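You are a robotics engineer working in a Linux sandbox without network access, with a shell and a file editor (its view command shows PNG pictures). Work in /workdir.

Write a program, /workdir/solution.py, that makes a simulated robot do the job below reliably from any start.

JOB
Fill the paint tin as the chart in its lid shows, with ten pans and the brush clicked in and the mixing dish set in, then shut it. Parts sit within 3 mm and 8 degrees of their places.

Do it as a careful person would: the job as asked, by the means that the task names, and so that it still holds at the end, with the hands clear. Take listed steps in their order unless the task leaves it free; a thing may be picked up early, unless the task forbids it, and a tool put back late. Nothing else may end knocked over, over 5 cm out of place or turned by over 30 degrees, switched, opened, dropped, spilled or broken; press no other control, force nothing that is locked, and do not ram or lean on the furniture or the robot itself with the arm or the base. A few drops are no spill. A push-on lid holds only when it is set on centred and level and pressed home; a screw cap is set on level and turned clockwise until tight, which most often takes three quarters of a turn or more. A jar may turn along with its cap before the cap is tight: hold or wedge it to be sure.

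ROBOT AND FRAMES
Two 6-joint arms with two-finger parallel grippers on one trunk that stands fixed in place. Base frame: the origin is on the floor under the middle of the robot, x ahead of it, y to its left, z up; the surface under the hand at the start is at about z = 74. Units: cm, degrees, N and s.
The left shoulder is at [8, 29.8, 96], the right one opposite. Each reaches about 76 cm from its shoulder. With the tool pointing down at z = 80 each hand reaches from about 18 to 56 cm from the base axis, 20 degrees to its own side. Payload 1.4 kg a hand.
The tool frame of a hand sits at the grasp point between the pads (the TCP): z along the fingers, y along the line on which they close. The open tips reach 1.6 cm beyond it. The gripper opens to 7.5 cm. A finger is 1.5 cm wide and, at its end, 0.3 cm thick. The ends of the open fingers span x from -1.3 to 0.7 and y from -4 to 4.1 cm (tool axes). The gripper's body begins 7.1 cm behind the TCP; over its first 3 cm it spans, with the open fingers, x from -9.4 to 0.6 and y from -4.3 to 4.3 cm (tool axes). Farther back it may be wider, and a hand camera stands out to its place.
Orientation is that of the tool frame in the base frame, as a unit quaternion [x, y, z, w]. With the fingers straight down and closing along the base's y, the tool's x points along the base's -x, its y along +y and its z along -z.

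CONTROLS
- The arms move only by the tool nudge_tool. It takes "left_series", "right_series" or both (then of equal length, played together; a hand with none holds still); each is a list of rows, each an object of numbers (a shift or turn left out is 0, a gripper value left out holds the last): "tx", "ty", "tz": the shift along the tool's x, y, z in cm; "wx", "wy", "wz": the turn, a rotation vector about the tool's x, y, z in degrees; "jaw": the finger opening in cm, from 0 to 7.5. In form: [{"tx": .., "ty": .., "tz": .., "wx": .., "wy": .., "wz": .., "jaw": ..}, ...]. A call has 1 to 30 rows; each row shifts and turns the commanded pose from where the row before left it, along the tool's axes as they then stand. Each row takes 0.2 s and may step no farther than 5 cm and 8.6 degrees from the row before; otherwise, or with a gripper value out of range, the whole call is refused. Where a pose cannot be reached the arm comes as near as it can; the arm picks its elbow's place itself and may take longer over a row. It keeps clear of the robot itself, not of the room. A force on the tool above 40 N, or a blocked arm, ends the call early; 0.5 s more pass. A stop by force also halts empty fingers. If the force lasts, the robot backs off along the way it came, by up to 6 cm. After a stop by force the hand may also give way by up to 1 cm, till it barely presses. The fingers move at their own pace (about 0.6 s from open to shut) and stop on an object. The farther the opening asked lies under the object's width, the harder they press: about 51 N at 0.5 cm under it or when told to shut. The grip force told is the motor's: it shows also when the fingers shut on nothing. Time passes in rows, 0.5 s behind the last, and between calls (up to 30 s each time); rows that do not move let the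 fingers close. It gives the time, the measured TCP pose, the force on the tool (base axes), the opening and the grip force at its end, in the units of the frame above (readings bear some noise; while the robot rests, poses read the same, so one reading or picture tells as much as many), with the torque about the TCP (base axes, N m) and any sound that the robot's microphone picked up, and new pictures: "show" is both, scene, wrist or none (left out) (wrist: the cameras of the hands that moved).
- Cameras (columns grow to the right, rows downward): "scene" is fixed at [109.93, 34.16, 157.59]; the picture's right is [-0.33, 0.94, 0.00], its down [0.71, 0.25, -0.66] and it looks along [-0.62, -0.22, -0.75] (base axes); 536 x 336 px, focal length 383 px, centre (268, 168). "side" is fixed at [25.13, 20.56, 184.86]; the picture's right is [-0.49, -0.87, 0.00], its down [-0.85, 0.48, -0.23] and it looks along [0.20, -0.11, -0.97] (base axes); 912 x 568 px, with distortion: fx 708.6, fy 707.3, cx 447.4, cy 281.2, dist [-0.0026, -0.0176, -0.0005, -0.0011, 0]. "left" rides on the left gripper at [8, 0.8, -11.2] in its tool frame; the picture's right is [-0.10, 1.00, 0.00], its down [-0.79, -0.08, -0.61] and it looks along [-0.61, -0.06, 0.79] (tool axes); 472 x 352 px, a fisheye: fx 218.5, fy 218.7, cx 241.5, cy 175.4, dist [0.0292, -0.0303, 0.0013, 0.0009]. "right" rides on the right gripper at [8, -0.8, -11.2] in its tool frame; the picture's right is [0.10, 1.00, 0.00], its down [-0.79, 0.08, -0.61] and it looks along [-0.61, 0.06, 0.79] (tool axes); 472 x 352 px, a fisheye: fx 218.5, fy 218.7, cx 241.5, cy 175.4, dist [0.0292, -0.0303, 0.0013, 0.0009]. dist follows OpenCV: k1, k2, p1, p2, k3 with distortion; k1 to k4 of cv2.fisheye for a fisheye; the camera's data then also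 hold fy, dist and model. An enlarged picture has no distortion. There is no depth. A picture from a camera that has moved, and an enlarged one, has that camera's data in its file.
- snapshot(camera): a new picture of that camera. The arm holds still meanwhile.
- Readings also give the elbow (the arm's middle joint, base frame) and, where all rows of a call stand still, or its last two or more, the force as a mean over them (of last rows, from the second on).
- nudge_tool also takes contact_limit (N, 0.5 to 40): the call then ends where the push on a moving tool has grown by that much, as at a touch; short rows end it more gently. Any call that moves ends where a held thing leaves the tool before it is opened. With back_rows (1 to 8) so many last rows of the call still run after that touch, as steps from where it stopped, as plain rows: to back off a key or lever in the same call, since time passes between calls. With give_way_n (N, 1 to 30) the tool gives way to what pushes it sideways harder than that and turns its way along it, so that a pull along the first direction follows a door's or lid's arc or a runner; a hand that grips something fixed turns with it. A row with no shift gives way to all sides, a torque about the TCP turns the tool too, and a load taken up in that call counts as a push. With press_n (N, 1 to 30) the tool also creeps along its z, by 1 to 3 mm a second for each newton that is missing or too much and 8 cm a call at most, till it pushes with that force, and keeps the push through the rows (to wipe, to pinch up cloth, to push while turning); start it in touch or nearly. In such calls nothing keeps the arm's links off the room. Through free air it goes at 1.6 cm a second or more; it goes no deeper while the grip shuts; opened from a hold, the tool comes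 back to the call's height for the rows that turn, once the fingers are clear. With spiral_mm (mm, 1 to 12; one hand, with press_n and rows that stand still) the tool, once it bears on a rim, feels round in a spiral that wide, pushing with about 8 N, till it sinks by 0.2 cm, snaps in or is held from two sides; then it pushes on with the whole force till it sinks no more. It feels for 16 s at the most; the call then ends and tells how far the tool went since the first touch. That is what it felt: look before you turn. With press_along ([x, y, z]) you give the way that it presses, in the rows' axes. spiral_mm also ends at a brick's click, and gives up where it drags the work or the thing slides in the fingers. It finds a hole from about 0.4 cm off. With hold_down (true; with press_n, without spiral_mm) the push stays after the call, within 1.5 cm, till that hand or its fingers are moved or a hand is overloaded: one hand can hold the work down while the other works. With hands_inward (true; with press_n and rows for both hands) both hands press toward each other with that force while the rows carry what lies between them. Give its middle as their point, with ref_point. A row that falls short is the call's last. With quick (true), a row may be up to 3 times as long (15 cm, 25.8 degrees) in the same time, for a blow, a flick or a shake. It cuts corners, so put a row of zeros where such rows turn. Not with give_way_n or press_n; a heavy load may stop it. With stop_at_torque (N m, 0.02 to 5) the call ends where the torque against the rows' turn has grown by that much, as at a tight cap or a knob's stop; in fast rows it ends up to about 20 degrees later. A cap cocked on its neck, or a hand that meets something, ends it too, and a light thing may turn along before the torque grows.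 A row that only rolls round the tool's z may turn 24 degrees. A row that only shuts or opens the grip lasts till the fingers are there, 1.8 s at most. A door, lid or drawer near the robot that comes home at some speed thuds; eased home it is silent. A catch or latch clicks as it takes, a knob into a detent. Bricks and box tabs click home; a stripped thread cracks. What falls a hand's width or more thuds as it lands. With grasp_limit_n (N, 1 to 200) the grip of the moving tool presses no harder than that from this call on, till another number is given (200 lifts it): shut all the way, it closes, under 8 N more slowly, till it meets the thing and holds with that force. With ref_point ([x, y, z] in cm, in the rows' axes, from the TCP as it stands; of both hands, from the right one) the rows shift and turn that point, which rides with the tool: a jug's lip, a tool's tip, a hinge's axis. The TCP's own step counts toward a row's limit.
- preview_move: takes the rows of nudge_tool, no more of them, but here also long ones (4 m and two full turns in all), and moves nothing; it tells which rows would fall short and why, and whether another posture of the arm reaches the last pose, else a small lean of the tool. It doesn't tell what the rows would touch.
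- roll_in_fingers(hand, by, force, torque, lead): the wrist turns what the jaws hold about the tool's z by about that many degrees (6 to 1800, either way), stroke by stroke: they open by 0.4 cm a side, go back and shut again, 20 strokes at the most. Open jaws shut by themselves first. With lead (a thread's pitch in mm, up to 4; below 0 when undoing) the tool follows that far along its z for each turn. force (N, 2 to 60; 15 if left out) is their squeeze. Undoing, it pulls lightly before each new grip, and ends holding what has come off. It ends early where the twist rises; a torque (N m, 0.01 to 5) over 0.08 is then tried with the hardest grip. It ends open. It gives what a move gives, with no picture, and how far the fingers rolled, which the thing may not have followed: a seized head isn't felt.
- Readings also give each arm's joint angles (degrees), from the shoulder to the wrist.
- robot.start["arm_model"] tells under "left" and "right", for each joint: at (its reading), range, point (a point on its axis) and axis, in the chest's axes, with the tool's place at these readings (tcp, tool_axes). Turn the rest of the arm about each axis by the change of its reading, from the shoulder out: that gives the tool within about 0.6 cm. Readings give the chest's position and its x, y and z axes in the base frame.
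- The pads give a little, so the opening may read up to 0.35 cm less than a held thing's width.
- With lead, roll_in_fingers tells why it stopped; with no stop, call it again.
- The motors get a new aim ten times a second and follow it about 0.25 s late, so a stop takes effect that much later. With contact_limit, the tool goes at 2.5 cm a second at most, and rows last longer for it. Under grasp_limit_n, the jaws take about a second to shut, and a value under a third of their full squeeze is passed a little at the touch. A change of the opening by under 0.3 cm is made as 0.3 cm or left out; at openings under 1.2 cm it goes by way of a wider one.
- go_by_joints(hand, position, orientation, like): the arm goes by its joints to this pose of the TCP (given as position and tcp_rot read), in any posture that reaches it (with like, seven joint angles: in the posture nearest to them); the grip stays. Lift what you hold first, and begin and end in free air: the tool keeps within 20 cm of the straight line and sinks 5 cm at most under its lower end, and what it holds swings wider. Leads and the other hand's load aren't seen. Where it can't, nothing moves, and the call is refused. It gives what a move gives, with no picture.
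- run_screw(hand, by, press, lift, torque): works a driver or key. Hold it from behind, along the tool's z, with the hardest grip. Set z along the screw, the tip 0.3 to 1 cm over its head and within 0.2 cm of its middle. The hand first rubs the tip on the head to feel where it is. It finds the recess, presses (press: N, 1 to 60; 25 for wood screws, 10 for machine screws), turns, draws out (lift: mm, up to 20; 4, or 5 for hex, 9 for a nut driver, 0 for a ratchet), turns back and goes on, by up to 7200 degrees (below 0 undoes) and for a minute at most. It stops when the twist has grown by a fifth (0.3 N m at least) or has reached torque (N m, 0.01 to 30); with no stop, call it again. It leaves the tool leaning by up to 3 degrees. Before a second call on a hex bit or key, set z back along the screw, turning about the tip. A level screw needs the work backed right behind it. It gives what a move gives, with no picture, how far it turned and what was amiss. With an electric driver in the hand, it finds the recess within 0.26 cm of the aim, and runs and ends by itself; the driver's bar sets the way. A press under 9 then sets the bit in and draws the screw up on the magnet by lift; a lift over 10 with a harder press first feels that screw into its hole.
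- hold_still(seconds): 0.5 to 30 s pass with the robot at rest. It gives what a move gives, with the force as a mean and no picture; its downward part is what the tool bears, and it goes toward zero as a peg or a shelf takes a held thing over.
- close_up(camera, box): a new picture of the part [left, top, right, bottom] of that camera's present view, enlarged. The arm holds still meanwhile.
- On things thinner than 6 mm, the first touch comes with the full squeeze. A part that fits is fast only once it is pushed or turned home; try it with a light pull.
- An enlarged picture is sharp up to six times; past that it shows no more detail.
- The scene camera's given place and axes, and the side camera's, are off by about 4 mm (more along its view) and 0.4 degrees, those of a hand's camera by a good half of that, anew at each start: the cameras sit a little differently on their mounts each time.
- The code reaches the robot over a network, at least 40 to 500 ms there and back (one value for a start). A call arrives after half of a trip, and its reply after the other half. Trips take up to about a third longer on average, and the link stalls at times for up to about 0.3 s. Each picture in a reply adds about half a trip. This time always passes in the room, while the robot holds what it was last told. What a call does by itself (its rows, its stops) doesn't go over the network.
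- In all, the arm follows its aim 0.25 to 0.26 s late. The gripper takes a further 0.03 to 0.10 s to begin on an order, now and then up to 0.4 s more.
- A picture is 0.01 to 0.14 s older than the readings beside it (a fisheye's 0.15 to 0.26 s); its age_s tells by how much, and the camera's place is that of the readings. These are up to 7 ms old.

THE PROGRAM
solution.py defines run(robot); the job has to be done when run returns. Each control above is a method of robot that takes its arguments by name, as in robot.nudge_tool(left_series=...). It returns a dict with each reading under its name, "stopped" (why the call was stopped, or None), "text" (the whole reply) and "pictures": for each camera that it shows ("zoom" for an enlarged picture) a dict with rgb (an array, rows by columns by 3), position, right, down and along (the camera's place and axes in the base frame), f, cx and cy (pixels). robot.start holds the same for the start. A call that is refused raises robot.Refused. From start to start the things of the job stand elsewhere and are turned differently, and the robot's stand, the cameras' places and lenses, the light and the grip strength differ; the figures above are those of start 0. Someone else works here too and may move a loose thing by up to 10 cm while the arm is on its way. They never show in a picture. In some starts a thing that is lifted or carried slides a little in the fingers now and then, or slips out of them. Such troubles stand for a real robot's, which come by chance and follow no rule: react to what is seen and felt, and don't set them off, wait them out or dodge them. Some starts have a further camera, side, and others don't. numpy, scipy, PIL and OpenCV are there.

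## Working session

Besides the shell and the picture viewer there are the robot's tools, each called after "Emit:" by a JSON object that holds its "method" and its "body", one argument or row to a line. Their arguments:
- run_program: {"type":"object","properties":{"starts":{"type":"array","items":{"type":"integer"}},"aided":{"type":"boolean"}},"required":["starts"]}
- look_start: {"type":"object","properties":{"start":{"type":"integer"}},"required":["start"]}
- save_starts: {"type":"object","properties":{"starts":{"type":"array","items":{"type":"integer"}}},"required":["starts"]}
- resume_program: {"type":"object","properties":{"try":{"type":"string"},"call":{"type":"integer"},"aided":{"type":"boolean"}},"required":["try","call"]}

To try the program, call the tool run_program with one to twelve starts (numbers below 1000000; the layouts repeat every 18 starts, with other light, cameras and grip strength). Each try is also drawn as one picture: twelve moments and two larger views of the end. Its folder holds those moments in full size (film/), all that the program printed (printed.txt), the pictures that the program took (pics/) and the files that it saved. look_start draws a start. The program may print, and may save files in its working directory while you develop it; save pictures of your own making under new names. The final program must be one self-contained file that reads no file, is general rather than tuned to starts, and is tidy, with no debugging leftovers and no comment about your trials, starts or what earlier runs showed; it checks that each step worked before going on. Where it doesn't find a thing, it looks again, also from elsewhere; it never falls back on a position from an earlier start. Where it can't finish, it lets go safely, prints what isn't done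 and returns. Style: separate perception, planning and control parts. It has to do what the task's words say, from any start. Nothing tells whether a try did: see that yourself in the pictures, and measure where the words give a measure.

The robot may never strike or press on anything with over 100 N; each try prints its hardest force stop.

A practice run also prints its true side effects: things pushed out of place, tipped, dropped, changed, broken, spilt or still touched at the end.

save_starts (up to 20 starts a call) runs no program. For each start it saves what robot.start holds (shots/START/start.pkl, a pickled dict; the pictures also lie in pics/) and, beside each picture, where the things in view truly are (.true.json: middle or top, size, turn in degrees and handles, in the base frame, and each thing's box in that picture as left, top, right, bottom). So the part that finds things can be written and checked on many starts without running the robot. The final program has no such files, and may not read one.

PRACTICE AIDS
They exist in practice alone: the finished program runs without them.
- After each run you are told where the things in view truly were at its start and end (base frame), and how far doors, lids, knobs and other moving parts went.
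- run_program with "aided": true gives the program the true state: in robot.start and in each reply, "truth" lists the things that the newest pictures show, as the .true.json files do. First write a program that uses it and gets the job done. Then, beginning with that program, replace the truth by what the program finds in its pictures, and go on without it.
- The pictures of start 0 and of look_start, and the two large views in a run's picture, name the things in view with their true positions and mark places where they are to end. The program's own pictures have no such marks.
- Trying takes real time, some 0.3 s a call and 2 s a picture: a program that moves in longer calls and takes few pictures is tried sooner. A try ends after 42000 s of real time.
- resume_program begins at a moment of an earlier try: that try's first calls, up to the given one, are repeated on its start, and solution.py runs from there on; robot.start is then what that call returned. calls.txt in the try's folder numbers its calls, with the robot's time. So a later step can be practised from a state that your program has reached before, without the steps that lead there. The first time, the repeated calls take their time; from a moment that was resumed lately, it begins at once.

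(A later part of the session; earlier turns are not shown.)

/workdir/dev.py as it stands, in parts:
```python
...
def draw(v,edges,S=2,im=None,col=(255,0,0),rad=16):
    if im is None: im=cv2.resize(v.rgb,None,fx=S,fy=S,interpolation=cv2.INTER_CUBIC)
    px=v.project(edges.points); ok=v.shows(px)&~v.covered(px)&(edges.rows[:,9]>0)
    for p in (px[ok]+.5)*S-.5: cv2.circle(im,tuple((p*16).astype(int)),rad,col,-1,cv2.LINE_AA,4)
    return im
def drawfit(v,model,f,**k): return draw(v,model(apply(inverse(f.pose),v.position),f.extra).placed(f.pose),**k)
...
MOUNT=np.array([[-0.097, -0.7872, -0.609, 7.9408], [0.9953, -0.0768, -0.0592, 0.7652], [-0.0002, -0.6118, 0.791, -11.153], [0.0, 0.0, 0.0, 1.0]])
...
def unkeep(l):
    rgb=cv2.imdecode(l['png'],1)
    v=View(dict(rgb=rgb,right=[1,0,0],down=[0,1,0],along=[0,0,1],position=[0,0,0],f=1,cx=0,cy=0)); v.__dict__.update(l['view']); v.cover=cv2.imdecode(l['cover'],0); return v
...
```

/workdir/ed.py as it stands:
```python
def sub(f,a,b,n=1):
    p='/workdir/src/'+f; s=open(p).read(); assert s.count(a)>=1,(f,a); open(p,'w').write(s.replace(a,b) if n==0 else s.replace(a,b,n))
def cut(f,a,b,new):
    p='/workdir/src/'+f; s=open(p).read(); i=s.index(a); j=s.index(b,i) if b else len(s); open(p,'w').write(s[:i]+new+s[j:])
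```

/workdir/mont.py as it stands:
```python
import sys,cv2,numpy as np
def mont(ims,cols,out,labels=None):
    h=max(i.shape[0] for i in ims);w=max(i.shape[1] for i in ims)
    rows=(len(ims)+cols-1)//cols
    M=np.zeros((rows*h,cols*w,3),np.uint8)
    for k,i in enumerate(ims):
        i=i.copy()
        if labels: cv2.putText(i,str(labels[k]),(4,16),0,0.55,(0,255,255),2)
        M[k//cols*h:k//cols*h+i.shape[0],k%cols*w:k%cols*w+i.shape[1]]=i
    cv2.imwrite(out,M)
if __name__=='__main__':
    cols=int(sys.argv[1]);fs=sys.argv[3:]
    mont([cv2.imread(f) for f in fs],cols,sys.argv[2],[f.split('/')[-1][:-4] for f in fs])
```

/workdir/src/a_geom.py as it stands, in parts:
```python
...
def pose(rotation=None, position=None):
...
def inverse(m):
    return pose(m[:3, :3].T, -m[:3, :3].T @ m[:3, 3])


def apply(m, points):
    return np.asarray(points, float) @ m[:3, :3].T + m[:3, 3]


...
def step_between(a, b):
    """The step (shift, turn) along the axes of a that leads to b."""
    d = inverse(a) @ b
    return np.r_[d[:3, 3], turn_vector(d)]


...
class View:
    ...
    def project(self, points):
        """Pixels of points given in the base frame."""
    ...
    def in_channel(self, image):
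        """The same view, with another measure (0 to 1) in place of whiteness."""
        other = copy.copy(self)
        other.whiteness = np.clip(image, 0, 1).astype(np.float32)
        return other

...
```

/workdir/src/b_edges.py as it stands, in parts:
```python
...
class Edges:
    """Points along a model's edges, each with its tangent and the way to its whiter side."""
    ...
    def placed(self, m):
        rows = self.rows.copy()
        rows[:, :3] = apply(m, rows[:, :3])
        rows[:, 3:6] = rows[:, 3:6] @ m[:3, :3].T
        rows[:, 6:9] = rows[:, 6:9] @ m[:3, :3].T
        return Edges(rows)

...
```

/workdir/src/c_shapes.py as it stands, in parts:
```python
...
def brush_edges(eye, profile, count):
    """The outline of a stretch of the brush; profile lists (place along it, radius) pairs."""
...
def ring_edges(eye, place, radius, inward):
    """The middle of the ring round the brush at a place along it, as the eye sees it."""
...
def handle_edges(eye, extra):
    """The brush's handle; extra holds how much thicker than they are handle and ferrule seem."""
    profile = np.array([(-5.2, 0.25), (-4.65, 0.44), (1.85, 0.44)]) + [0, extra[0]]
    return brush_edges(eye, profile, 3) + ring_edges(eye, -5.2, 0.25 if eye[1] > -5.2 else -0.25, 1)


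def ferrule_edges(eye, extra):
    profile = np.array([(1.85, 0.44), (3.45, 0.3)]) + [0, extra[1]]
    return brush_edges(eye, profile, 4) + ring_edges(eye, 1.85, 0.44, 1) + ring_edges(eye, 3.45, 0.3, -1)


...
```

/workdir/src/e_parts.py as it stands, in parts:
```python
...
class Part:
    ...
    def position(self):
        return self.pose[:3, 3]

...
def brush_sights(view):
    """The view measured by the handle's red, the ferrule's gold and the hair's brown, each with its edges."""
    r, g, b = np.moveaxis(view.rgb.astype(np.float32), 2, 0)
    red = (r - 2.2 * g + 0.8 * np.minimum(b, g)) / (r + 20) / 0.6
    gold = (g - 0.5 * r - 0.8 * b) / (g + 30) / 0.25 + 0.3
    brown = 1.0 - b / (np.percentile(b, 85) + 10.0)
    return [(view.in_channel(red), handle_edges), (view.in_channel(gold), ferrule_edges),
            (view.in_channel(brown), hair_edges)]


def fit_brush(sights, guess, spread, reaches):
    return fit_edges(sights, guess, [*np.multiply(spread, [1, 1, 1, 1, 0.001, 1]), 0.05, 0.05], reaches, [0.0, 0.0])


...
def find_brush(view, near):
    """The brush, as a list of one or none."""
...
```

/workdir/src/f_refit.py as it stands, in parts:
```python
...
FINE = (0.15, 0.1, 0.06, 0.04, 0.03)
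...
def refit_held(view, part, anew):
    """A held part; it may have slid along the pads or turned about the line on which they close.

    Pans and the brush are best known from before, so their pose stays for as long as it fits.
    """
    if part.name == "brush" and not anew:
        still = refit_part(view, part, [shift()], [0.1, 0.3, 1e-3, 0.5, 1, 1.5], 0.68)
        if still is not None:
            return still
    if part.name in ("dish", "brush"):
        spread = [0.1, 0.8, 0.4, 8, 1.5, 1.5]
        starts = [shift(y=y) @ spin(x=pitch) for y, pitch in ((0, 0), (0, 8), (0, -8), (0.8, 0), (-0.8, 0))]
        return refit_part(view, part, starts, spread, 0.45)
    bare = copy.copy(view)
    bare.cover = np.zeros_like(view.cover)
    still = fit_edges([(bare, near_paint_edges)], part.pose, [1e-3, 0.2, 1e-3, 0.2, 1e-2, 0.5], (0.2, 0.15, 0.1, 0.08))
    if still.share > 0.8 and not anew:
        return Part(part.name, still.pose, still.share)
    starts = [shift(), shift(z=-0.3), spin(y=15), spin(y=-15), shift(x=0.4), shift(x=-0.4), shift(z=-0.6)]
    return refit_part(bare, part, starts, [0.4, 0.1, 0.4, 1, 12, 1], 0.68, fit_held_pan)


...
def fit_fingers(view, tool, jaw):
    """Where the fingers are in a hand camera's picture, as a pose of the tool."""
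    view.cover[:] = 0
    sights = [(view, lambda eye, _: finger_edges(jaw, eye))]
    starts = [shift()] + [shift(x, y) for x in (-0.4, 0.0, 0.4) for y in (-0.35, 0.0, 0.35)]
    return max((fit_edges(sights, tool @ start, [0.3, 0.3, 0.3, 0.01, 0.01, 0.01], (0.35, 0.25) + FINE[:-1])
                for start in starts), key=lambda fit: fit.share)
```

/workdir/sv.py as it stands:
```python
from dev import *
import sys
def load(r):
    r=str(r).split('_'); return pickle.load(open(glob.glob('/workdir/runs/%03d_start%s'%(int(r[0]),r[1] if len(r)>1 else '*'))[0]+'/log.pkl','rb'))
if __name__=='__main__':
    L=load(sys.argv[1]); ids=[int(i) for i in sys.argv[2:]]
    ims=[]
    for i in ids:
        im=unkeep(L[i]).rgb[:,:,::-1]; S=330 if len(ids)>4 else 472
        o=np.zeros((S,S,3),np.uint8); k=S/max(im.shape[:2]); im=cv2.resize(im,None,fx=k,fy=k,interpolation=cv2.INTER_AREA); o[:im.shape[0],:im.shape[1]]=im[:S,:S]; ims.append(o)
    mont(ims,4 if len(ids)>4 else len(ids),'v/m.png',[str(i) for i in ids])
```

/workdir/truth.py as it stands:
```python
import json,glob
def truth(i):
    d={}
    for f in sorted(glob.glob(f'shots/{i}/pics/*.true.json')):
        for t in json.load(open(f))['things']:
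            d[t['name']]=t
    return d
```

View /workdir/v/m.png

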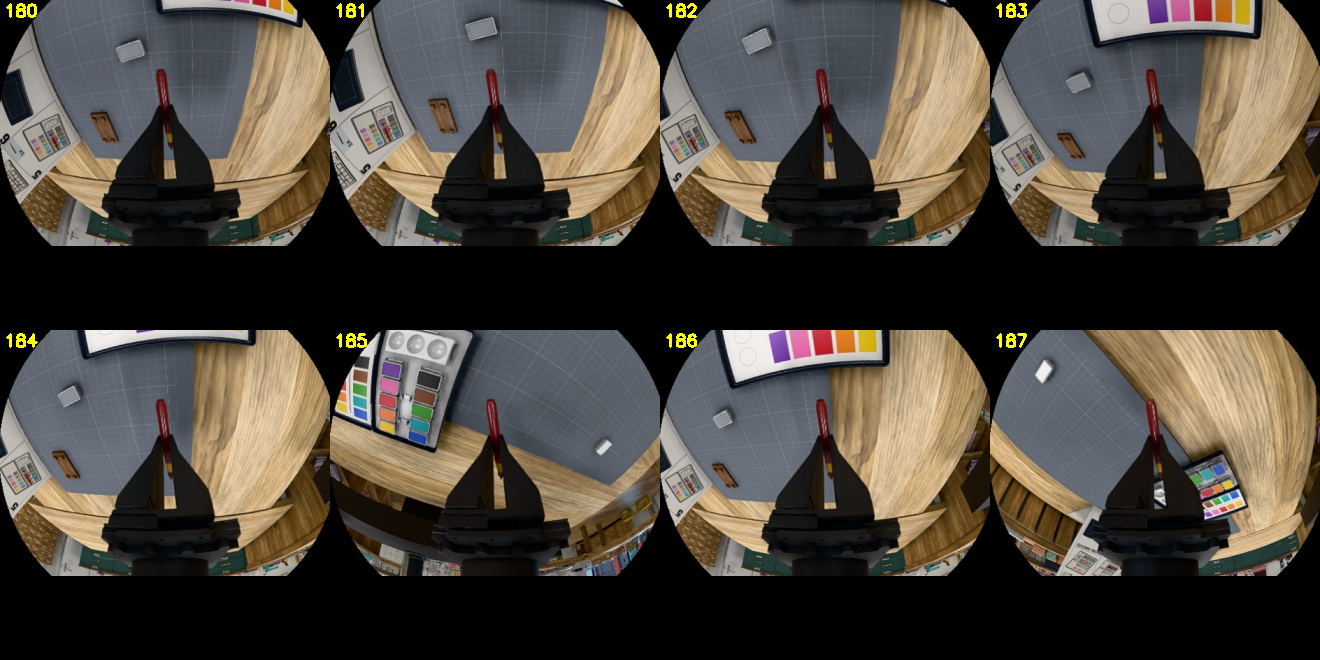

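```bash
cd /workdir && cat > t40.py <<'E'
from sv import *
L=load('31_2')
ims=[]
for lying,i in ((177,179),(195,197),(209,211),(223,225),(243,245)):
    v0=unkeep(L[lying]); v=unkeep(L[i])
    near=apply(v0.pose@inverse(MOUNT),[0,0,1])
    p=find_brush(v0,near)
    if not p: print(lying,'none'); continue
    held=v.pose@inverse(v0.pose)@p[0].pose
    S=brush_sights(v)
    for name,spread,reaches in (('still',[0.1, 0.3, 1e-3, 0.5, 1, 1.5],FINE),('wide',[0.1, 0.8, 0.4, 8, 1.5, 1.5],(0.5,0.35,0.25)+FINE)):
        f=fit_brush(S,held,spread,reaches)
        print(i,name,round(f.share,2),f.count,step_between(held,f.pose).round(2),f.extra.round(2))
    im=cv2.resize(v.rgb,None,fx=1,fy=1)
    for s,m in S: im=drawfit(v,m,f,S=1,im=im,col=(0,255,0),rad=12)
    ims.append(im[40:400,160:310,::-1]); ims.append(cv2.cvtColor((np.clip(S[0][0].whiteness,0,1)*255).astype(np.uint8),cv2.COLOR_GRAY2BGR)[40:400,160:310])
cv2.imwrite('v/m.png',cv2.resize(np.hstack(ims),None,fx=1.2,fy=1.2))
E
python3 t40.py; grep -n "def in_channel" -A8 src/a_geom.py; grep -n "def in_fingers" -A22 src/i_grasp.py
```

```text
179 still 0.73 24 [-0.04 -0.07  0.    0.03  0.    0.48] [-0.01  0.02]
179 wide 0.85 23 [-0.03  0.27  0.03 -0.63  0.    0.57] [-0.02 -0.01]
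197 still 0.69 20 [ 0.11 -0.25  0.    0.   -0.    0.21] [0.03 0.03]
197 wide 0.84 26 [ 0.12 -0.38  0.12  0.44  0.    0.01] [0.02 0.  ]
211 still 0.77 23 [ 0.03  0.03  0.   -0.01  0.    0.6 ] [-0.01  0.  ]
211 wide 0.86 25 [ 0.03  0.18  0.02 -2.21  0.    0.39] [-0.02 -0.  ]
225 still 0.77 23 [-0.14 -0.06 -0.   -0.02  0.    0.54] [-0.01 -0.01]
225 wide 0.83 25 [-0.12  0.21 -0.18 -3.95  0.    0.09] [-0.01 -0.  ]
245 still 0.69 24 [-0.03 -0.27 -0.   -0.04 -0.    0.82] [ 0.02 -0.  ]
245 wide 0.85 29 [-0.04 -0.54  0.04 -1.39  0.    0.73] [0.02 0.03]
149:    def in_channel(self, image):
150-        """The same view, with another measure (0 to 1) in place of whiteness."""
151-        other = copy.copy(self)
152-        other.whiteness = np.clip(image, 0, 1).astype(np.float32)
153-        return other
154-
155-    def onto_plane(self, pixels, plane):
156-        """Where the rays through the pixels meet the xy plane of a pose."""
157-        rays = self.rays(pixels)
109:def in_fingers(part, tool):
110-    """The part in the tool's frame, once the fingers have closed on it."""
111-    held = inverse(tool) @ part.pose
112-    held[1, 3] = 0.0
113-    return part.at(held @ spin(y=roll_of(inverse(held))) if part.name == "brush" else held)
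114-
115-
116-def seat_choices(name, seat, tool):
117-    """The poses in the tin that count as seated for a part held by this tool (in its frame)."""
118-    if name == "brush":
119-        return [(seat @ spin(y=lean - roll_of(tool)), (lean / 7) ** 2) for lean in (0, -7, 7, -14, 14)]
120-    return [(seat, 0.0), (seat @ spin(z=180), 0.0)]
121-
122-
123-def plan_seat(kin, scene, name, tool):
124-    """The cost and the pose in the tin of the best way to seat a part held by this tool."""
125-    seats, costs = zip(*seat_choices(name, scene.seats[name], tool))
126-    costs = pose_cost(kin, scene.tin @ np.array(seats) @ tool) + costs
127-    return costs.min(), seats[int(costs.argmin())]
128-
129-
130-def seat_costs(kin, scene, name, grasps):
131-    return np.array([plan_seat(kin, scene, name, grasp.tool)[0] + ((grasp.tilt - 5) / 24) ** 2
```

View /workdir/v/m.png

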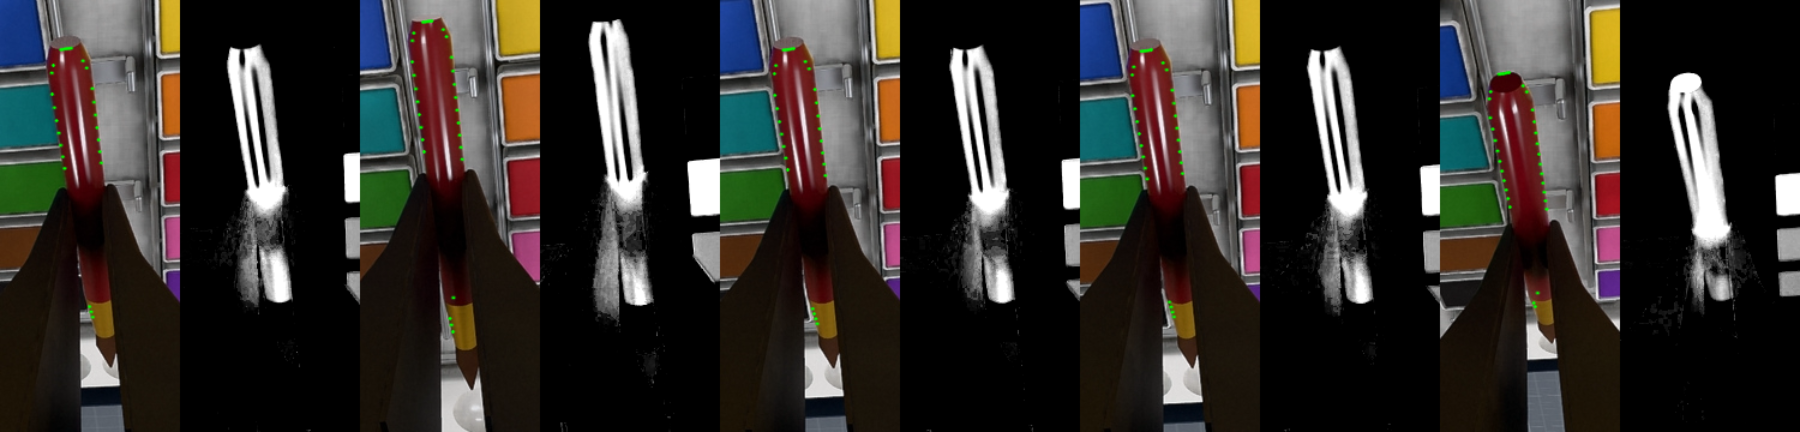

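```bash
cd /workdir && cat t37.py && python3 t37.py | tail -30 > /tmp/t37_before.txt; python3 - <<'E'
from ed import *
sub('c_shapes','''    return brush_edges(eye, profile, 3) + ring_edges(eye, -5.2, 0.25 if eye[1] > -5.2 else -0.25, 1)
''','''    butt = ring_edges(eye, -5.2, 0.25, 1)
    return brush_edges(eye, profile, 5) + (butt if eye[1] > -5.2 else Edges())
''')
sub('c_shapes','''    return brush_edges(eye, profile, 4) + ring_edges(eye, 1.85, 0.44, 1) + ring_edges(eye, 3.45, 0.3, -1)
''','''    return brush_edges(eye, profile, 5)


def ferrule_ends(eye, extra):
    return ring_edges(eye, 1.85, 0.44, 1) + ring_edges(eye, 3.45, 0.3, -1)
''')
sub('e_parts','''    return [(view.in_channel(red), handle_edges), (view.in_channel(gold), ferrule_edges),
            (view.in_channel(brown), hair_edges)]''','''    return [(view.in_channel(red), handle_edges), (view.in_channel(gold), ferrule_edges),
            (view.in_channel(gold).uncovered(), ferrule_ends), (view.in_channel(brown), hair_edges)]''')
sub('a_geom','''    def onto_plane(self, pixels, plane):''','''    def uncovered(self):
        """The same view, with nothing marked as hidden."""
        other = copy.copy(self)
        other.cover = np.zeros_like(self.cover)
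        return other

    def onto_plane(self, pixels, plane):''')
sub('f_refit','''    bare = copy.copy(view)
    bare.cover = np.zeros_like(view.cover)
''','''    bare = view.uncovered()
''')
sub('f_refit','''    view.cover[:] = 0
    sights = [(view, lambda''','''    sights = [(view.uncovered(), lambda''')
E
python3 t37.py | tail -30 > /tmp/t37_after.txt; paste /tmp/t37_before.txt /tmp/t37_after.txt | cut -c1-200; python3 t40.py
```

```text
from dev import *
from sv import load
ims=[]
for r,ids,p in (('29_0',[8,196,197,198,200,201,204,205,206,209,210,212],(64.2,45.2,75.6)),('29_8',[8,438,442,443,445,448,453,454,455],(69.2,35.2,75.6)),('29_15',[12,240,241,242,243],(64,40.2,75.6))):
  L=load(r)
  for i in ids:
    v=unkeep(L[i]); B=find_brush(v,np.array(p))
    if not B: print(r,i,None); im=v.rgb
    else:
        b=B[0]; S=brush_sights(v); f=fit_brush(S,b.pose,[2,2,2,20,20,20],FINE); e=apply(inverse(b.pose),v.position)
        print(r,i,'%.2f'%b.share,b.position.round(1),'pitch %.1f'%np.degrees(np.arcsin(b.pose[2,1])),'free z %.1f pitch %.1f'%(f.pose[2,3],np.degrees(np.arcsin(f.pose[2,1]))),f.extra.round(2),'eye',e.round(0))
        im=v.rgb.copy()
        for _,m in S: im=drawfit(v,m,f,S=1,im=im,col=(0,255,0),rad=10)
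    ims.append(cv2.resize(im[:,:,::-1],(330,330),interpolation=cv2.INTER_AREA))
mont(ims[:12],4,'v/m.png',['']*12)
29_0 8 0.88 [63.9 43.3 76.2] pitch 3.3 free z 76.3 pitch 5.1 [-0.05 -0.01] eye [35. 15. 35.]	29_0 8 0.88 [63.9 43.3 76.2] pitch 3.3 free z 76.3 pitch 5.1 [-0.05 -0.01] eye [35. 15. 35.]
29_0 196 0.91 [64.4 45.3 75.7] pitch 2.9 free z 75.7 pitch 3.1 [-0.03 -0.02] eye [ 3. -4. 21.]	29_0 196 0.91 [64.4 45.3 75.7] pitch 2.9 free z 75.7 pitch 3.1 [-0.03 -0.02] eye [ 3. -4. 21.]
29_0 197 0.85 [64.4 45.3 75.5] pitch 2.7 free z 75.5 pitch 2.8 [-0.02 -0.03] eye [ 3. -7. 16.]	29_0 197 0.85 [64.4 45.3 75.5] pitch 2.7 free z 75.5 pitch 2.8 [-0.02 -0.03] eye [ 3. -7. 16.]
29_0 198 0.84 [64.6 45.2 75.4] pitch 2.8 free z 75.4 pitch 3.0 [-0.02 -0.01] eye [ 3. -7. 14.]	29_0 198 0.84 [64.6 45.2 75.4] pitch 2.8 free z 75.4 pitch 3.0 [-0.02 -0.01] eye [ 3. -7. 14.]
29_0 200 0.96 [63.9 45.2 76.1] pitch 0.5 free z 76.1 pitch 0.6 [-0.06 -0.01] eye [ 4. 11. 13.]	29_0 200 0.96 [63.9 45.2 76.1] pitch 0.5 free z 76.1 pitch 0.6 [-0.06 -0.01] eye [ 4. 11. 13.]
29_0 201 0.89 [63.8 45.2 75.8] pitch 2.8 free z 75.8 pitch 3.2 [-0.06 -0.02] eye [ 3. 10. 10.]	29_0 201 0.89 [63.8 45.2 75.8] pitch 2.8 free z 75.8 pitch 3.2 [-0.06 -0.02] eye [ 3. 10. 10.]
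29_0 204 0.88 [60.4 45.1 76.1] pitch -1.1 free z 76.4 pitch -3.8 [-0.04 -0.04] eye [ -2. -13.  15.]	29_0 204 0.88 [60.4 45.1 76.1] pitch -1.1 free z 76.4 pitch -3.8 [-0.04 -0.04] eye [ -2. -13.  15.]
29_0 205 0.92 [60.5 44.7 75.9] pitch 1.6 free z 75.9 pitch 1.7 [-0.03 -0.04] eye [  2. -10.  15.]	29_0 205 0.92 [60.5 44.7 75.9] pitch 1.6 free z 75.9 pitch 1.7 [-0.03 -0.04] eye [  2. -10.  15.]
29_0 206 0.87 [60.2 44.9 75.7] pitch 1.9 free z 75.5 pitch 3.2 [-0.02 -0.03] eye [  2. -11.  11.]	29_0 206 0.87 [60.2 44.9 75.7] pitch 1.9 free z 75.5 pitch 3.2 [-0.02 -0.03] eye [  2. -11.  11.]
29_0 209 0.88 [59.7 45.2 75.8] pitch 1.2 free z 76.1 pitch 5.7 [-0.04 -0.  ] eye [ 2. 11. 16.]	29_0 209 0.88 [59.7 45.2 75.8] pitch 1.2 free z 76.1 pitch 5.7 [-0.04 -0.  ] eye [ 2. 11. 16.]
29_0 210 None	29_0 210 None
29_0 212 0.70 [59.7 45.1 75.8] pitch 0.7 free z 75.8 pitch 0.6 [-0.07  0.  ] eye [ 2. 10. 10.]	29_0 212 0.70 [59.7 45.1 75.8] pitch 0.7 free z 75.8 pitch 0.6 [-0.07  0.  ] eye [ 2. 10. 10.]
29_8 8 0.81 [71.3 36.4 78.5] pitch -0.9 free z 78.5 pitch -0.8 [-0.02 -0.01] eye [43.  2. 33.]	29_8 8 0.81 [71.3 36.4 78.5] pitch -0.9 free z 78.5 pitch -0.8 [-0.02 -0.01] eye [43.  2. 33.]
29_8 438 None	29_8 438 None
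29_8 442 0.95 [70.9 36.  77.6] pitch 0.3 free z 77.7 pitch 0.4 [-0.06 -0.04] eye [ 6. 11. 13.]	29_8 442 0.95 [70.9 36.  77.6] pitch 0.3 free z 77.7 pitch 0.4 [-0.06 -0.04] eye [ 6. 11. 13.]
29_8 443 0.89 [70.  35.9 77.3] pitch 2.1 free z 77.3 pitch 2.9 [-0.06 -0.03] eye [ 4. 10.  8.]	29_8 443 0.89 [70.  35.9 77.3] pitch 2.1 free z 77.3 pitch 2.9 [-0.06 -0.03] eye [ 4. 10.  8.]
29_8 445 0.94 [69.1 36.2 77.4] pitch 1.0 free z 77.4 pitch 1.0 [-0.06  0.01] eye [ 5.  8. 13.]	29_8 445 0.94 [69.1 36.2 77.4] pitch 1.0 free z 77.4 pitch 1.0 [-0.06  0.01] eye [ 5.  8. 13.]
29_8 448 0.87 [67.  35.3 77.1] pitch 0.5 free z 77.1 pitch 0.5 [-0.05 -0.  ] eye [ 2. 10. 12.]	29_8 448 0.87 [67.  35.3 77.1] pitch 0.5 free z 77.1 pitch 0.5 [-0.05 -0.  ] eye [ 2. 10. 12.]
29_8 453 1.00 [66.6 35.9 77.1] pitch 1.8 free z 77.1 pitch 3.5 [-0.05 -0.01] eye [ 5.  7. 16.]	29_8 453 1.00 [66.6 35.9 77.1] pitch 1.8 free z 77.1 pitch 3.5 [-0.05 -0.01] eye [ 5.  7. 16.]
29_8 454 None	29_8 454 None
29_8 455 0.78 [66.6 35.7 77. ] pitch 1.7 free z 77.0 pitch 1.7 [-0.05 -0.02] eye [ 5.  8. 11.]	29_8 455 0.78 [66.6 35.7 77. ] pitch 1.7 free z 77.0 pitch 1.7 [-0.05 -0.02] eye [ 5.  8. 11.]
29_15 12 0.86 [63.6 40.3 75.5] pitch 1.5 free z 75.5 pitch 1.5 [-0.04 -0.03] eye [35.  7. 36.]	29_15 12 0.86 [63.6 40.3 75.5] pitch 1.5 free z 75.5 pitch 1.5 [-0.04 -0.03] eye [35.  7. 36.]
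29_15 240 0.91 [64.1 40.1 75.8] pitch 0.2 free z 75.8 pitch 0.6 [-0.03 -0.04] eye [  3. -10.  19.]	29_15 240 0.91 [64.1 40.1 75.8] pitch 0.2 free z 75.8 pitch 0.6 [-0.03 -0.04] eye [  3. -10.  19.]
29_15 241 None	29_15 241 None
29_15 242 None	29_15 242 None
29_15 243 0.88 [63.9 40.6 75.8] pitch 0.8 free z 75.8 pitch 0.8 [-0.03 -0.02] eye [22.  4. 25.]	29_15 243 0.88 [63.9 40.6 75.8] pitch 0.8 free z 75.8 pitch 0.8 [-0.03 -0.02] eye [22.  4. 25.]
179 still 0.73 24 [-0.04 -0.07  0.    0.03  0.    0.48] [-0.01  0.02]
179 wide 0.85 23 [-0.03  0.27  0.03 -0.63  0.    0.57] [-0.02 -0.01]
197 still 0.69 20 [ 0.11 -0.25  0.    0.   -0.    0.21] [0.03 0.03]
197 wide 0.84 26 [ 0.12 -0.38  0.12  0.44  0.    0.01] [0.02 0.  ]
211 still 0.77 23 [ 0.03  0.03  0.   -0.01  0.    0.6 ] [-0.01  0.  ]
211 wide 0.86 25 [ 0.03  0.18  0.02 -2.21  0.    0.39] [-0.02 -0.  ]
225 still 0.77 23 [-0.14 -0.06 -0.   -0.02  0.    0.54] [-0.01 -0.01]
225 wide 0.83 25 [-0.12  0.21 -0.18 -3.95  0.    0.09] [-0.01 -0.  ]
245 still 0.69 24 [-0.03 -0.27 -0.   -0.04 -0.    0.82] [ 0.02 -0.  ]
245 wide 0.85 29 [-0.04 -0.54  0.04 -1.39  0.    0.73] [0.02 0.03]Traceback (most recent call last):
  File "<stdin>", line 2, in <module>
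  File "/workdir/ed.py", line 2, in sub
    p='/workdir/src/'+f; s=open(p).read(); assert s.count(a)>=1,(f,a); open(p,'w').write(s.replace(a,b) if n==0 else s.replace(a,b,n))
                           ~~~~^^^
FileNotFoundError: [Errno 2] No such file or directory: '/workdir/src/c_shapes'
```

View /workdir/v/m.png

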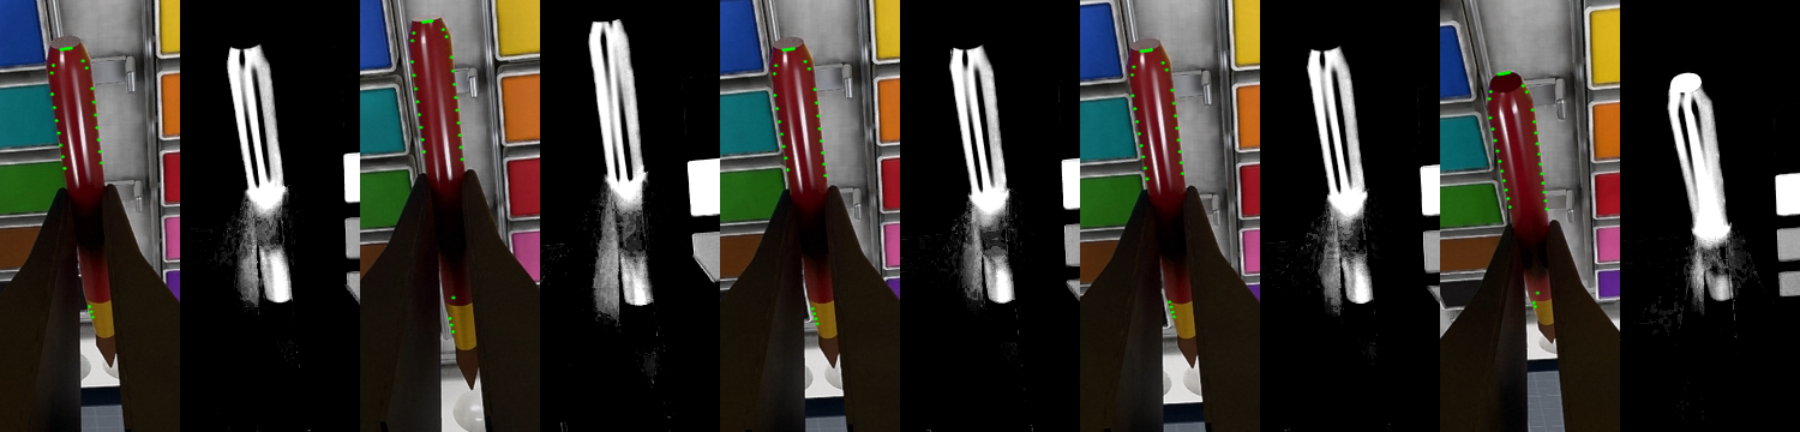

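```bash
cd /workdir && sed -i "s#p='/workdir/src/'+f;#p='/workdir/src/'+f.removesuffix('.py')+'.py';#" ed.py && python3 - <<'E'
from ed import *
sub('c_shapes','''    return brush_edges(eye, profile, 3) + ring_edges(eye, -5.2, 0.25 if eye[1] > -5.2 else -0.25, 1)
''','''    butt = ring_edges(eye, -5.2, 0.25, 1)
    return brush_edges(eye, profile, 5) + (butt if eye[1] > -5.2 else Edges())
''')
sub('c_shapes','''    return brush_edges(eye, profile, 4) + ring_edges(eye, 1.85, 0.44, 1) + ring_edges(eye, 3.45, 0.3, -1)
''','''    return brush_edges(eye, profile, 5)


def ferrule_ends(eye, extra):
    return ring_edges(eye, 1.85, 0.44, 1) + ring_edges(eye, 3.45, 0.3, -1)
''')
sub('e_parts','''    return [(view.in_channel(red), handle_edges), (view.in_channel(gold), ferrule_edges),
            (view.in_channel(brown), hair_edges)]''','''    return [(view.in_channel(red), handle_edges), (view.in_channel(gold), ferrule_edges),
            (view.in_channel(gold).uncovered(), ferrule_ends), (view.in_channel(brown), hair_edges)]''')
sub('a_geom','''    def onto_plane(self, pixels, plane):''','''    def uncovered(self):
        """The same view, with nothing marked as hidden."""
        other = copy.copy(self)
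        other.cover = np.zeros_like(self.cover)
        return other

    def onto_plane(self, pixels, plane):''')
sub('f_refit','''    bare = copy.copy(view)
    bare.cover = np.zeros_like(view.cover)
''','''    bare = view.uncovered()
''')
sub('f_refit','''    view.cover[:] = 0
    sights = [(view, lambda''','''    sights = [(view.uncovered(), lambda''')
E
python3 t37.py | tail -30 > /tmp/t37_after.txt; paste <(cut -d' ' -f1-6 /tmp/t37_before.txt) <(cut -d' ' -f3-6 /tmp/t37_after.txt) | awk '{printf "%s | ", $0}'; echo; python3 t40.py;  grep -n "def plan_set_downs" -A42 src/i_grasp.py
```

```text
29_0 8 0.88 [63.9 43.3 76.2]	0.88 [64.  43.3 | 29_0 196 0.91 [64.4 45.3 75.7]	0.87 [64.4 45.3 75.7] | 29_0 197 0.85 [64.4 45.3 75.5]	0.92 [64.3 45.6 76. | 29_0 198 0.84 [64.6 45.2 75.4]	0.89 [64.5 45.5 75.8] | 29_0 200 0.96 [63.9 45.2 76.1]	0.98 [63.9 45.2 76.1] | 29_0 201 0.89 [63.8 45.2 75.8]	0.93 [63.8 45.2 75.8] | 29_0 204 0.88 [60.4 45.1 76.1]	0.96 [60.4 45.1 76.1] | 29_0 205 0.92 [60.5 44.7 75.9]	0.96 [60.4 45.1 76.4] | 29_0 206 0.87 [60.2 44.9 75.7]	0.94 [60.1 45.2 75.9] | 29_0 209 0.88 [59.7 45.2 75.8]	0.89 [59.8 45.2 75.7] | 29_0 210 None	None | 29_0 212 0.70 [59.7 45.1 75.8]	0.68 [59.7 45.2 75.7] | 29_8 8 0.81 [71.3 36.4 78.5]	0.86 [71.3 36.4 78.5] | 29_8 438 None	None | 29_8 442 0.95 [70.9 36. 	0.94 [70.9 36.  | 29_8 443 0.89 [70.  35.9	0.89 [70.  35.9 | 29_8 445 0.94 [69.1 36.2 77.4]	0.93 [69.1 36.2 77.4] | 29_8 448 0.87 [67.  35.3	0.86 [67.  35.3 | 29_8 453 1.00 [66.6 35.9 77.1]	0.99 [66.6 35.9 77.1] | 29_8 454 None	None | 29_8 455 0.78 [66.6 35.7 77.	0.78 [66.6 35.7 77. | 29_15 12 0.86 [63.6 40.3 75.5]	0.83 [63.6 40.3 75.5] | 29_15 240 0.91 [64.1 40.1 75.8]	0.96 [64.  40.4 | 29_15 241 None	None | 29_15 242 None	None | 29_15 243 0.88 [63.9 40.6 75.8]	0.88 [63.8 40.6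 75.8] | 
179 still 0.88 43 [-0.04  0.24  0.   -0.    0.    0.49] [-0.03 -0.01]
179 wide 0.92 45 [-0.    0.    0.19  0.58 -0.    0.47] [-0.03 -0.01]
197 still 0.9 43 [ 0.09  0.01 -0.    0.13  0.    0.37] [-0.02  0.  ]
197 wide 0.96 46 [ 0.07 -0.08  0.21 -3.74 -0.    0.13] [-0.04  0.02]
211 still 0.92 45 [ 0.04  0.04 -0.   -0.22 -0.    0.51] [-0.02 -0.01]
211 wide 0.92 44 [ 0.02 -0.02  0.15 -3.13 -0.    0.19] [-0.03 -0.01]
225 still 0.98 48 [-0.15  0.07  0.   -0.08  0.    0.67] [-0.02 -0.01]
225 wide 0.94 46 [-0.13  0.21 -0.13  0.15 -0.    0.59] [-0.02 -0.02]
245 still 0.85 46 [-0.05  0.04 -0.   -0.56  0.    1.01] [-0.02 -0.01]
245 wide 0.9 47 [-0.09 -0.54  0.46 -4.11 -0.    0.5 ] [-0.05 -0.02]
194:def plan_set_downs(kin, kins, scene, name, holds):
195-    """Tool poses, best first, that put a part down where one of the arms can take it to its seat.
196-
197-    holds lists the tool's possible poses in the frame of the part lying upright.
198-    """
199-    places = free_places(scene)
200-    lies = np.array([pose(turn([0, 0, yaw]), place) for place in places for yaw in range(0, 360, 15)])
201-    grasps = seating_grasps(name)
202-    onward = np.full(len(lies), 30.0)
203-    for other in kins:
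204-        for grasp, cost in zip(grasps, seat_costs(other, scene, name, grasps)):
205-            if cost < DETOUR_COST:
206-                onward = np.minimum(onward, cost + grasp.cost + pose_cost(other, lies @ grasp.tool, scene.fence))
207-    back = scene.fence[1] - lies[:, :3, 3] @ scene.fence[0]
208-    onward += ((back - 16.0) / 10.0) ** 2 + np.linalg.norm((lies - scene.tin)[:, :2, 3], axis=1) / 40.0
209-    costs = np.array([onward + pose_cost(kin, lies @ hold, scene.fence) for hold in holds])
210-    plans = []
211-    while len(plans) < 8 and np.isfinite(costs).any():
212-        hold, lie = np.unravel_index(np.argmin(costs), costs.shape)
213-        plans.append((lies[lie], holds[hold]))
214-        costs[:, np.linalg.norm((lies - lies[lie])[:, :2, 3], axis=1) < 3.0] = np.inf
215-    return plans
216-
217-
218-def within_reach(kin, scene, part):
219-    """The part; or, if it seems to lie just beyond reach, the part drawn a little nearer."""
220-    if part.apart(kin.shoulder) < 60.0 or np.isfinite(plan_grasp(kin, scene, part, False)[0]):
221-        return part
222-    return part.at(pose(position=3.0 * unit((kin.shoulder - part.position) * [1, 1, 0])) @ part.pose)
```

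```bash
cd /workdir && cat > t41.py <<'E'
from dev import *
from sv import load
import dev
def variant(butt,taper):
    def he(eye,extra):
        p=np.array(taper+[(1.85,0.44)])+[0,extra[0]]
        e=brush_edges(eye,p[:2],12)+brush_edges(eye,p[1:],5)
        if butt=='far' and eye[1]<=-5.2: return e+ring_edges(eye,-5.2,-0.25,1)
        if butt=='near' or butt=='far': return e+ring_edges(eye,-5.2,0.25,1)
        return e
    return he
T0=[(-5.2,.25),(-4.65,.44)]
ims=[]
for r,ids,p in (('29_0',[196,197,198,200,201,204,205,206,209],(64.2,45.2,75.6)),('29_8',[442,443,445,448,453],(69.2,35.2,75.6)),('31_2',[175,177,207,209],None)):
  L=load(r)
  for i in ids:
    v=unkeep(L[i]); B=find_brush(v,np.array(p) if p else apply(v.pose@inverse(MOUNT),[0,0,1]))
    if not B: continue
    b=B[0]; S=brush_sights(v); e=apply(inverse(b.pose),v.position); out=[]
    for butt in ('none','near','far'):
        f=fit_brush([(S[0][0],variant(butt,T0))]+S[1:],b.pose,[2,2,2,3,3,8],(0.3,0.2)+FINE); out.append((butt,round(f.share,2),step_between(b.pose,f.pose)[[1,2,3]].round(2)))
    print(r,i,'eye y %.0f'%e[1],*out)
    c=v.project(apply(b.pose,[0,-4.8,0])).astype(int); im=draw(v,variant('near',T0)(e,[-.03,0]).placed(b.pose),S=4,col=(0,255,0),rad=20)
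    x,y=np.clip(c*4,110,472*4-110); ims.append(np.ascontiguousarray(im[y-110:y+110,x-110:x+110,::-1]))
mont(ims[:18],6,'v/m.png',['']*18)
E
python3 t41.py | sed 's/array//g; s/np.float64//g'
```

```text
29_0 196 eye y -4 ('none', (0.93), ([-0.12,  0.45, -1.83])) ('near', (0.81), ([-0. , -0. ,  0.2])) ('far', (0.81), ([-0. , -0. ,  0.2]))
29_0 197 eye y -7 ('none', (0.91), ([ 0.  , -0.  ,  0.02])) ('near', (0.8), ([ 0.24, -0.43,  1.72])) ('far', (0.77), ([ 0.3 , -0.54,  2.19]))
29_0 198 eye y -7 ('none', (0.89), ([-0.  ,  0.  ,  0.02])) ('near', (0.78), ([ 0.23, -0.36,  1.35])) ('far', (0.77), ([ 0.31, -0.48,  1.83]))
29_0 200 eye y 11 ('none', (0.98), ([0.01, 0.01, 0.16])) ('near', (0.98), ([0.01, 0.01, 0.16])) ('far', (0.98), ([0.01, 0.01, 0.16]))
29_0 201 eye y 10 ('none', (0.92), ([0.02, 0.  , 0.4 ])) ('near', (0.92), ([0.02, 0.  , 0.4 ])) ('far', (0.92), ([0.02, 0.  , 0.4 ]))
29_0 204 eye y -12 ('none', (0.97), ([ 0.08, -0.1 ,  0.76])) ('near', (0.94), ([-0.19,  0.2 , -0.18])) ('far', (0.89), ([ 0.39, -0.46,  1.84]))
29_0 205 eye y -10 ('none', (0.96), ([-0.01,  0.01, -0.04])) ('near', (0.96), ([-0.01,  0.01, -0.04])) ('far', (0.86), ([ 0.39, -0.46,  1.45]))
29_0 206 eye y -10 ('none', (0.9), ([ 0.09, -0.12,  0.68])) ('near', (0.85), ([-0.04, -0.  ,  0.43])) ('far', (0.79), ([ 0.43, -0.4 ,  1.43]))
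29_0 209 eye y 11 ('none', (0.89), ([0.07, 0.07, 0.98])) ('near', (0.89), ([0.03, 0.04, 0.19])) ('far', (0.89), ([0.03, 0.04, 0.19]))
29_8 442 eye y 11 ('none', (0.96), ([-0.03,  0.03, -1.29])) ('near', (0.92), ([0.01, 0.02, 0.07])) ('far', (0.92), ([0.01, 0.02, 0.07]))
29_8 443 eye y 10 ('none', (0.9), ([0.03, 0.01, 0.52])) ('near', (0.9), ([0.03, 0.01, 0.52])) ('far', (0.9), ([0.03, 0.01, 0.52]))
29_8 445 eye y 8 ('none', (0.98), ([-0.02,  0.03, -1.64])) ('near', (0.9), ([0.  , 0.01, 0.02])) ('far', (0.9), ([0.  , 0.01, 0.02]))
29_8 448 eye y 10 ('none', (0.85), ([-0.06, -0.03, -1.21])) ('near', (0.85), ([0.01, 0.01, 0.03])) ('far', (0.85), ([0.01, 0.01, 0.03]))
29_8 453 eye y 7 ('none', (1.0), ([-0.  ,  0.02, -0.56])) ('near', (1.0), ([-0.  ,  0.02, -0.56])) ('far', (1.0), ([-0.  ,  0.02, -0.56]))
31_2 175 eye y -10 ('none', (0.93), ([-0.  ,  0.  , -0.01])) ('near', (0.93), ([-0.03,  0.03, -0.06])) ('far', (0.78), ([ 0.33, -0.38,  1.2 ]))
31_2 177 eye y -10 ('none', (0.85), ([ 0.  , -0.  , -0.03])) ('near', (0.85), ([-0.07,  0.07, -0.16])) ('far', (0.74), ([ 0.34, -0.33,  0.93]))
31_2 209 eye y -9 ('none', (0.85), ([ 0.01, -0.01,  0.06])) ('near', (0.8), ([-0.16,  0.16, -0.48])) ('far', (0.79), ([ 0.2 , -0.22,  0.74]))
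```

View /workdir/v/m.png

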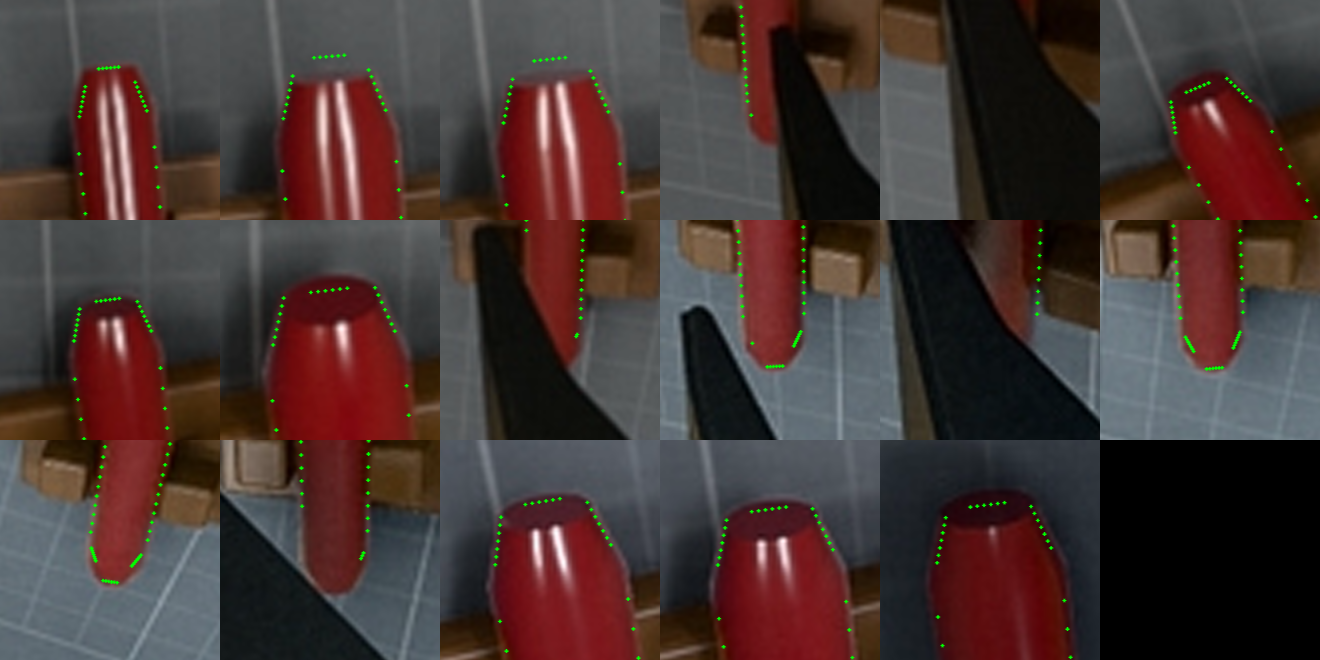

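```bash
cd /workdir && python3 - <<'E'
from ed import *
sub('c_shapes','''    profile = np.array([(-5.2, 0.25), (-4.65, 0.44), (1.85, 0.44)]) + [0, extra[0]]
    butt = ring_edges(eye, -5.2, 0.25, 1)
    return brush_edges(eye, profile, 5) + (butt if eye[1] > -5.2 else Edges())
''','''    return brush_edges(eye, np.array([(-5.2, 0.28), (-4.7, 0.44), (1.85, 0.44)]) + [0, extra[0]], 5)


def butt_edges(eye, extra):
    return ring_edges(eye, -5.2, 0.28, 1)
''')
sub('e_parts','''    brown = 1.0 - b / (np.percentile(b, 85) + 10.0)
''','''    brown = 1.0 - b / (np.percentile(b, 85) + 10.0)
    lit = cv2.GaussianBlur(r - g, (0, 0), 0.8)
    lit = 2.5 * lit / (cv2.blur(cv2.dilate(lit, np.ones((25, 25))), (9, 9)).clip(0) + 5.0) - 1.3
''')
sub('e_parts','''(view.in_channel(gold).uncovered(), ferrule_ends), (view.in_channel(brown), hair_edges)]''','''(view.in_channel(gold).uncovered(), ferrule_ends), (view.in_channel(brown), hair_edges),
            (view.in_channel(lit), butt_edges)]''')
E
cat > t41.py <<'E'
from dev import *
from sv import load
ims=[]
for r,ids,p in (('29_0',[196,197,198,204,205,206],(64.2,45.2,75.6)),('29_8',[442,445,448],(69.2,35.2,75.6)),('31_2',[175,177,207,209,179,197,211,225,245],None)):
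  L=load(r)
  for i in ids:
    v=unkeep(L[i]); B=find_brush(v,np.array(p) if p else apply(v.pose@inverse(MOUNT),[0,0,1]))
    if not B: print(r,i,None); continue
    b=B[0]; S=brush_sights(v); e=apply(inverse(b.pose),v.position)
    far=fit_brush(S[:-1]+[(S[0][0],lambda eye,_: ring_edges(eye,-5.2,-.28 if eye[1]<-5.2 else .28,1))],b.pose,[2,2,2,3,3,8],(0.3,0.2)+FINE)
    print(r,i,'eye y %.0f'%e[1],round(b.share,2),b.position.round(1),'far',step_between(b.pose,far.pose)[[1,2,3]].round(2))
    c=v.project(apply(b.pose,[0,-4.8,0])).astype(int); im=draw(v,(handle_edges(e,[-.03,0])+butt_edges(e,0)).placed(b.pose),S=3,col=(0,255,0),rad=16)
    x,y=np.clip(c*3,70,472*3-70); ims.append(np.ascontiguousarray(im[y-70:y+70,x-70:x+70,::-1]))
mont(ims[:18],9,'v/m.png',['']*18)
E
python3 t41.py; python3 t40.py; python3 t41.py >/dev/null
```

```text
29_0 196 eye y -3 0.9 [64.4 45.2 75.6] far [-0.02  0.08 -0.14]
29_0 197 eye y -7 0.87 [64.4 45.3 75.5] far [ 0.02 -0.03  0.21]
29_0 198 eye y -6 0.81 [64.7 44.6 74.4] far [ 0.04 -0.09  0.69]
29_0 204 eye y -12 0.91 [60.4 44.8 75.8] far [ 0.11 -0.16  1.46]
29_0 205 eye y -10 0.9 [60.7 43.8 74.8] far [-0.03  0.02  0.33]
29_0 206 eye y -11 0.86 [60.2 44.8 75.5] far [-0.02 -0.04  0.69]
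29_8 442 eye y 11 0.96 [70.9 36.  77.6] far [ 0.    0.03 -0.3 ]
29_8 445 eye y 8 0.95 [69.1 36.2 77.4] far [-0.01  0.02 -0.54]
29_8 448 eye y 11 0.87 [67.  35.2 77.2] far [-0.02 -0.   -0.51]
31_2 175 None
31_2 177 eye y -10 0.79 [64.4 39.5 75.1] far [-0.41  0.41 -1.03]
31_2 207 None
31_2 209 eye y -10 0.83 [42.8 31.5 74.8] far [-0.08  0.08 -0.13]
31_2 179 None
31_2 197 None
31_2 211 None
31_2 225 None
31_2 245 None
179 still 0.71 39 [-0.03 -0.09  0.    0.03 -0.    0.42] [0.01 0.03]
179 wide 0.92 49 [ 0.05 -0.28  0.47  0.35 -0.    0.5 ] [-0.01  0.  ]
197 still 0.73 37 [ 0.11  0.   -0.   -0.4  -0.    0.11] [ 0.02 -0.  ]
197 wide 0.9 47 [ 0.02 -0.57  1.04 -6.36 -0.   -0.25] [-0.02  0.  ]
211 still 0.96 52 [ 0.03  0.03  0.   -0.08 -0.    0.6 ] [-0.01  0.  ]
211 wide 0.92 49 [ 0.   -0.27  0.4  -3.67 -0.    0.22] [-0.03 -0.  ]
225 still 0.96 51 [-0.15  0.06  0.    0.11  0.    0.62] [-0.01 -0.01]
225 wide 0.96 51 [-0.15  0.02  0.06 -0.37 -0.    0.58] [-0.01 -0.01]
245 still 0.81 47 [-0.06 -0.    0.    0.02 -0.    1.18] [-0.01 -0.  ]
245 wide 0.88 51 [-0.11 -0.83  0.67 -4.45 -0.    0.47] [-0.05 -0.02]
```

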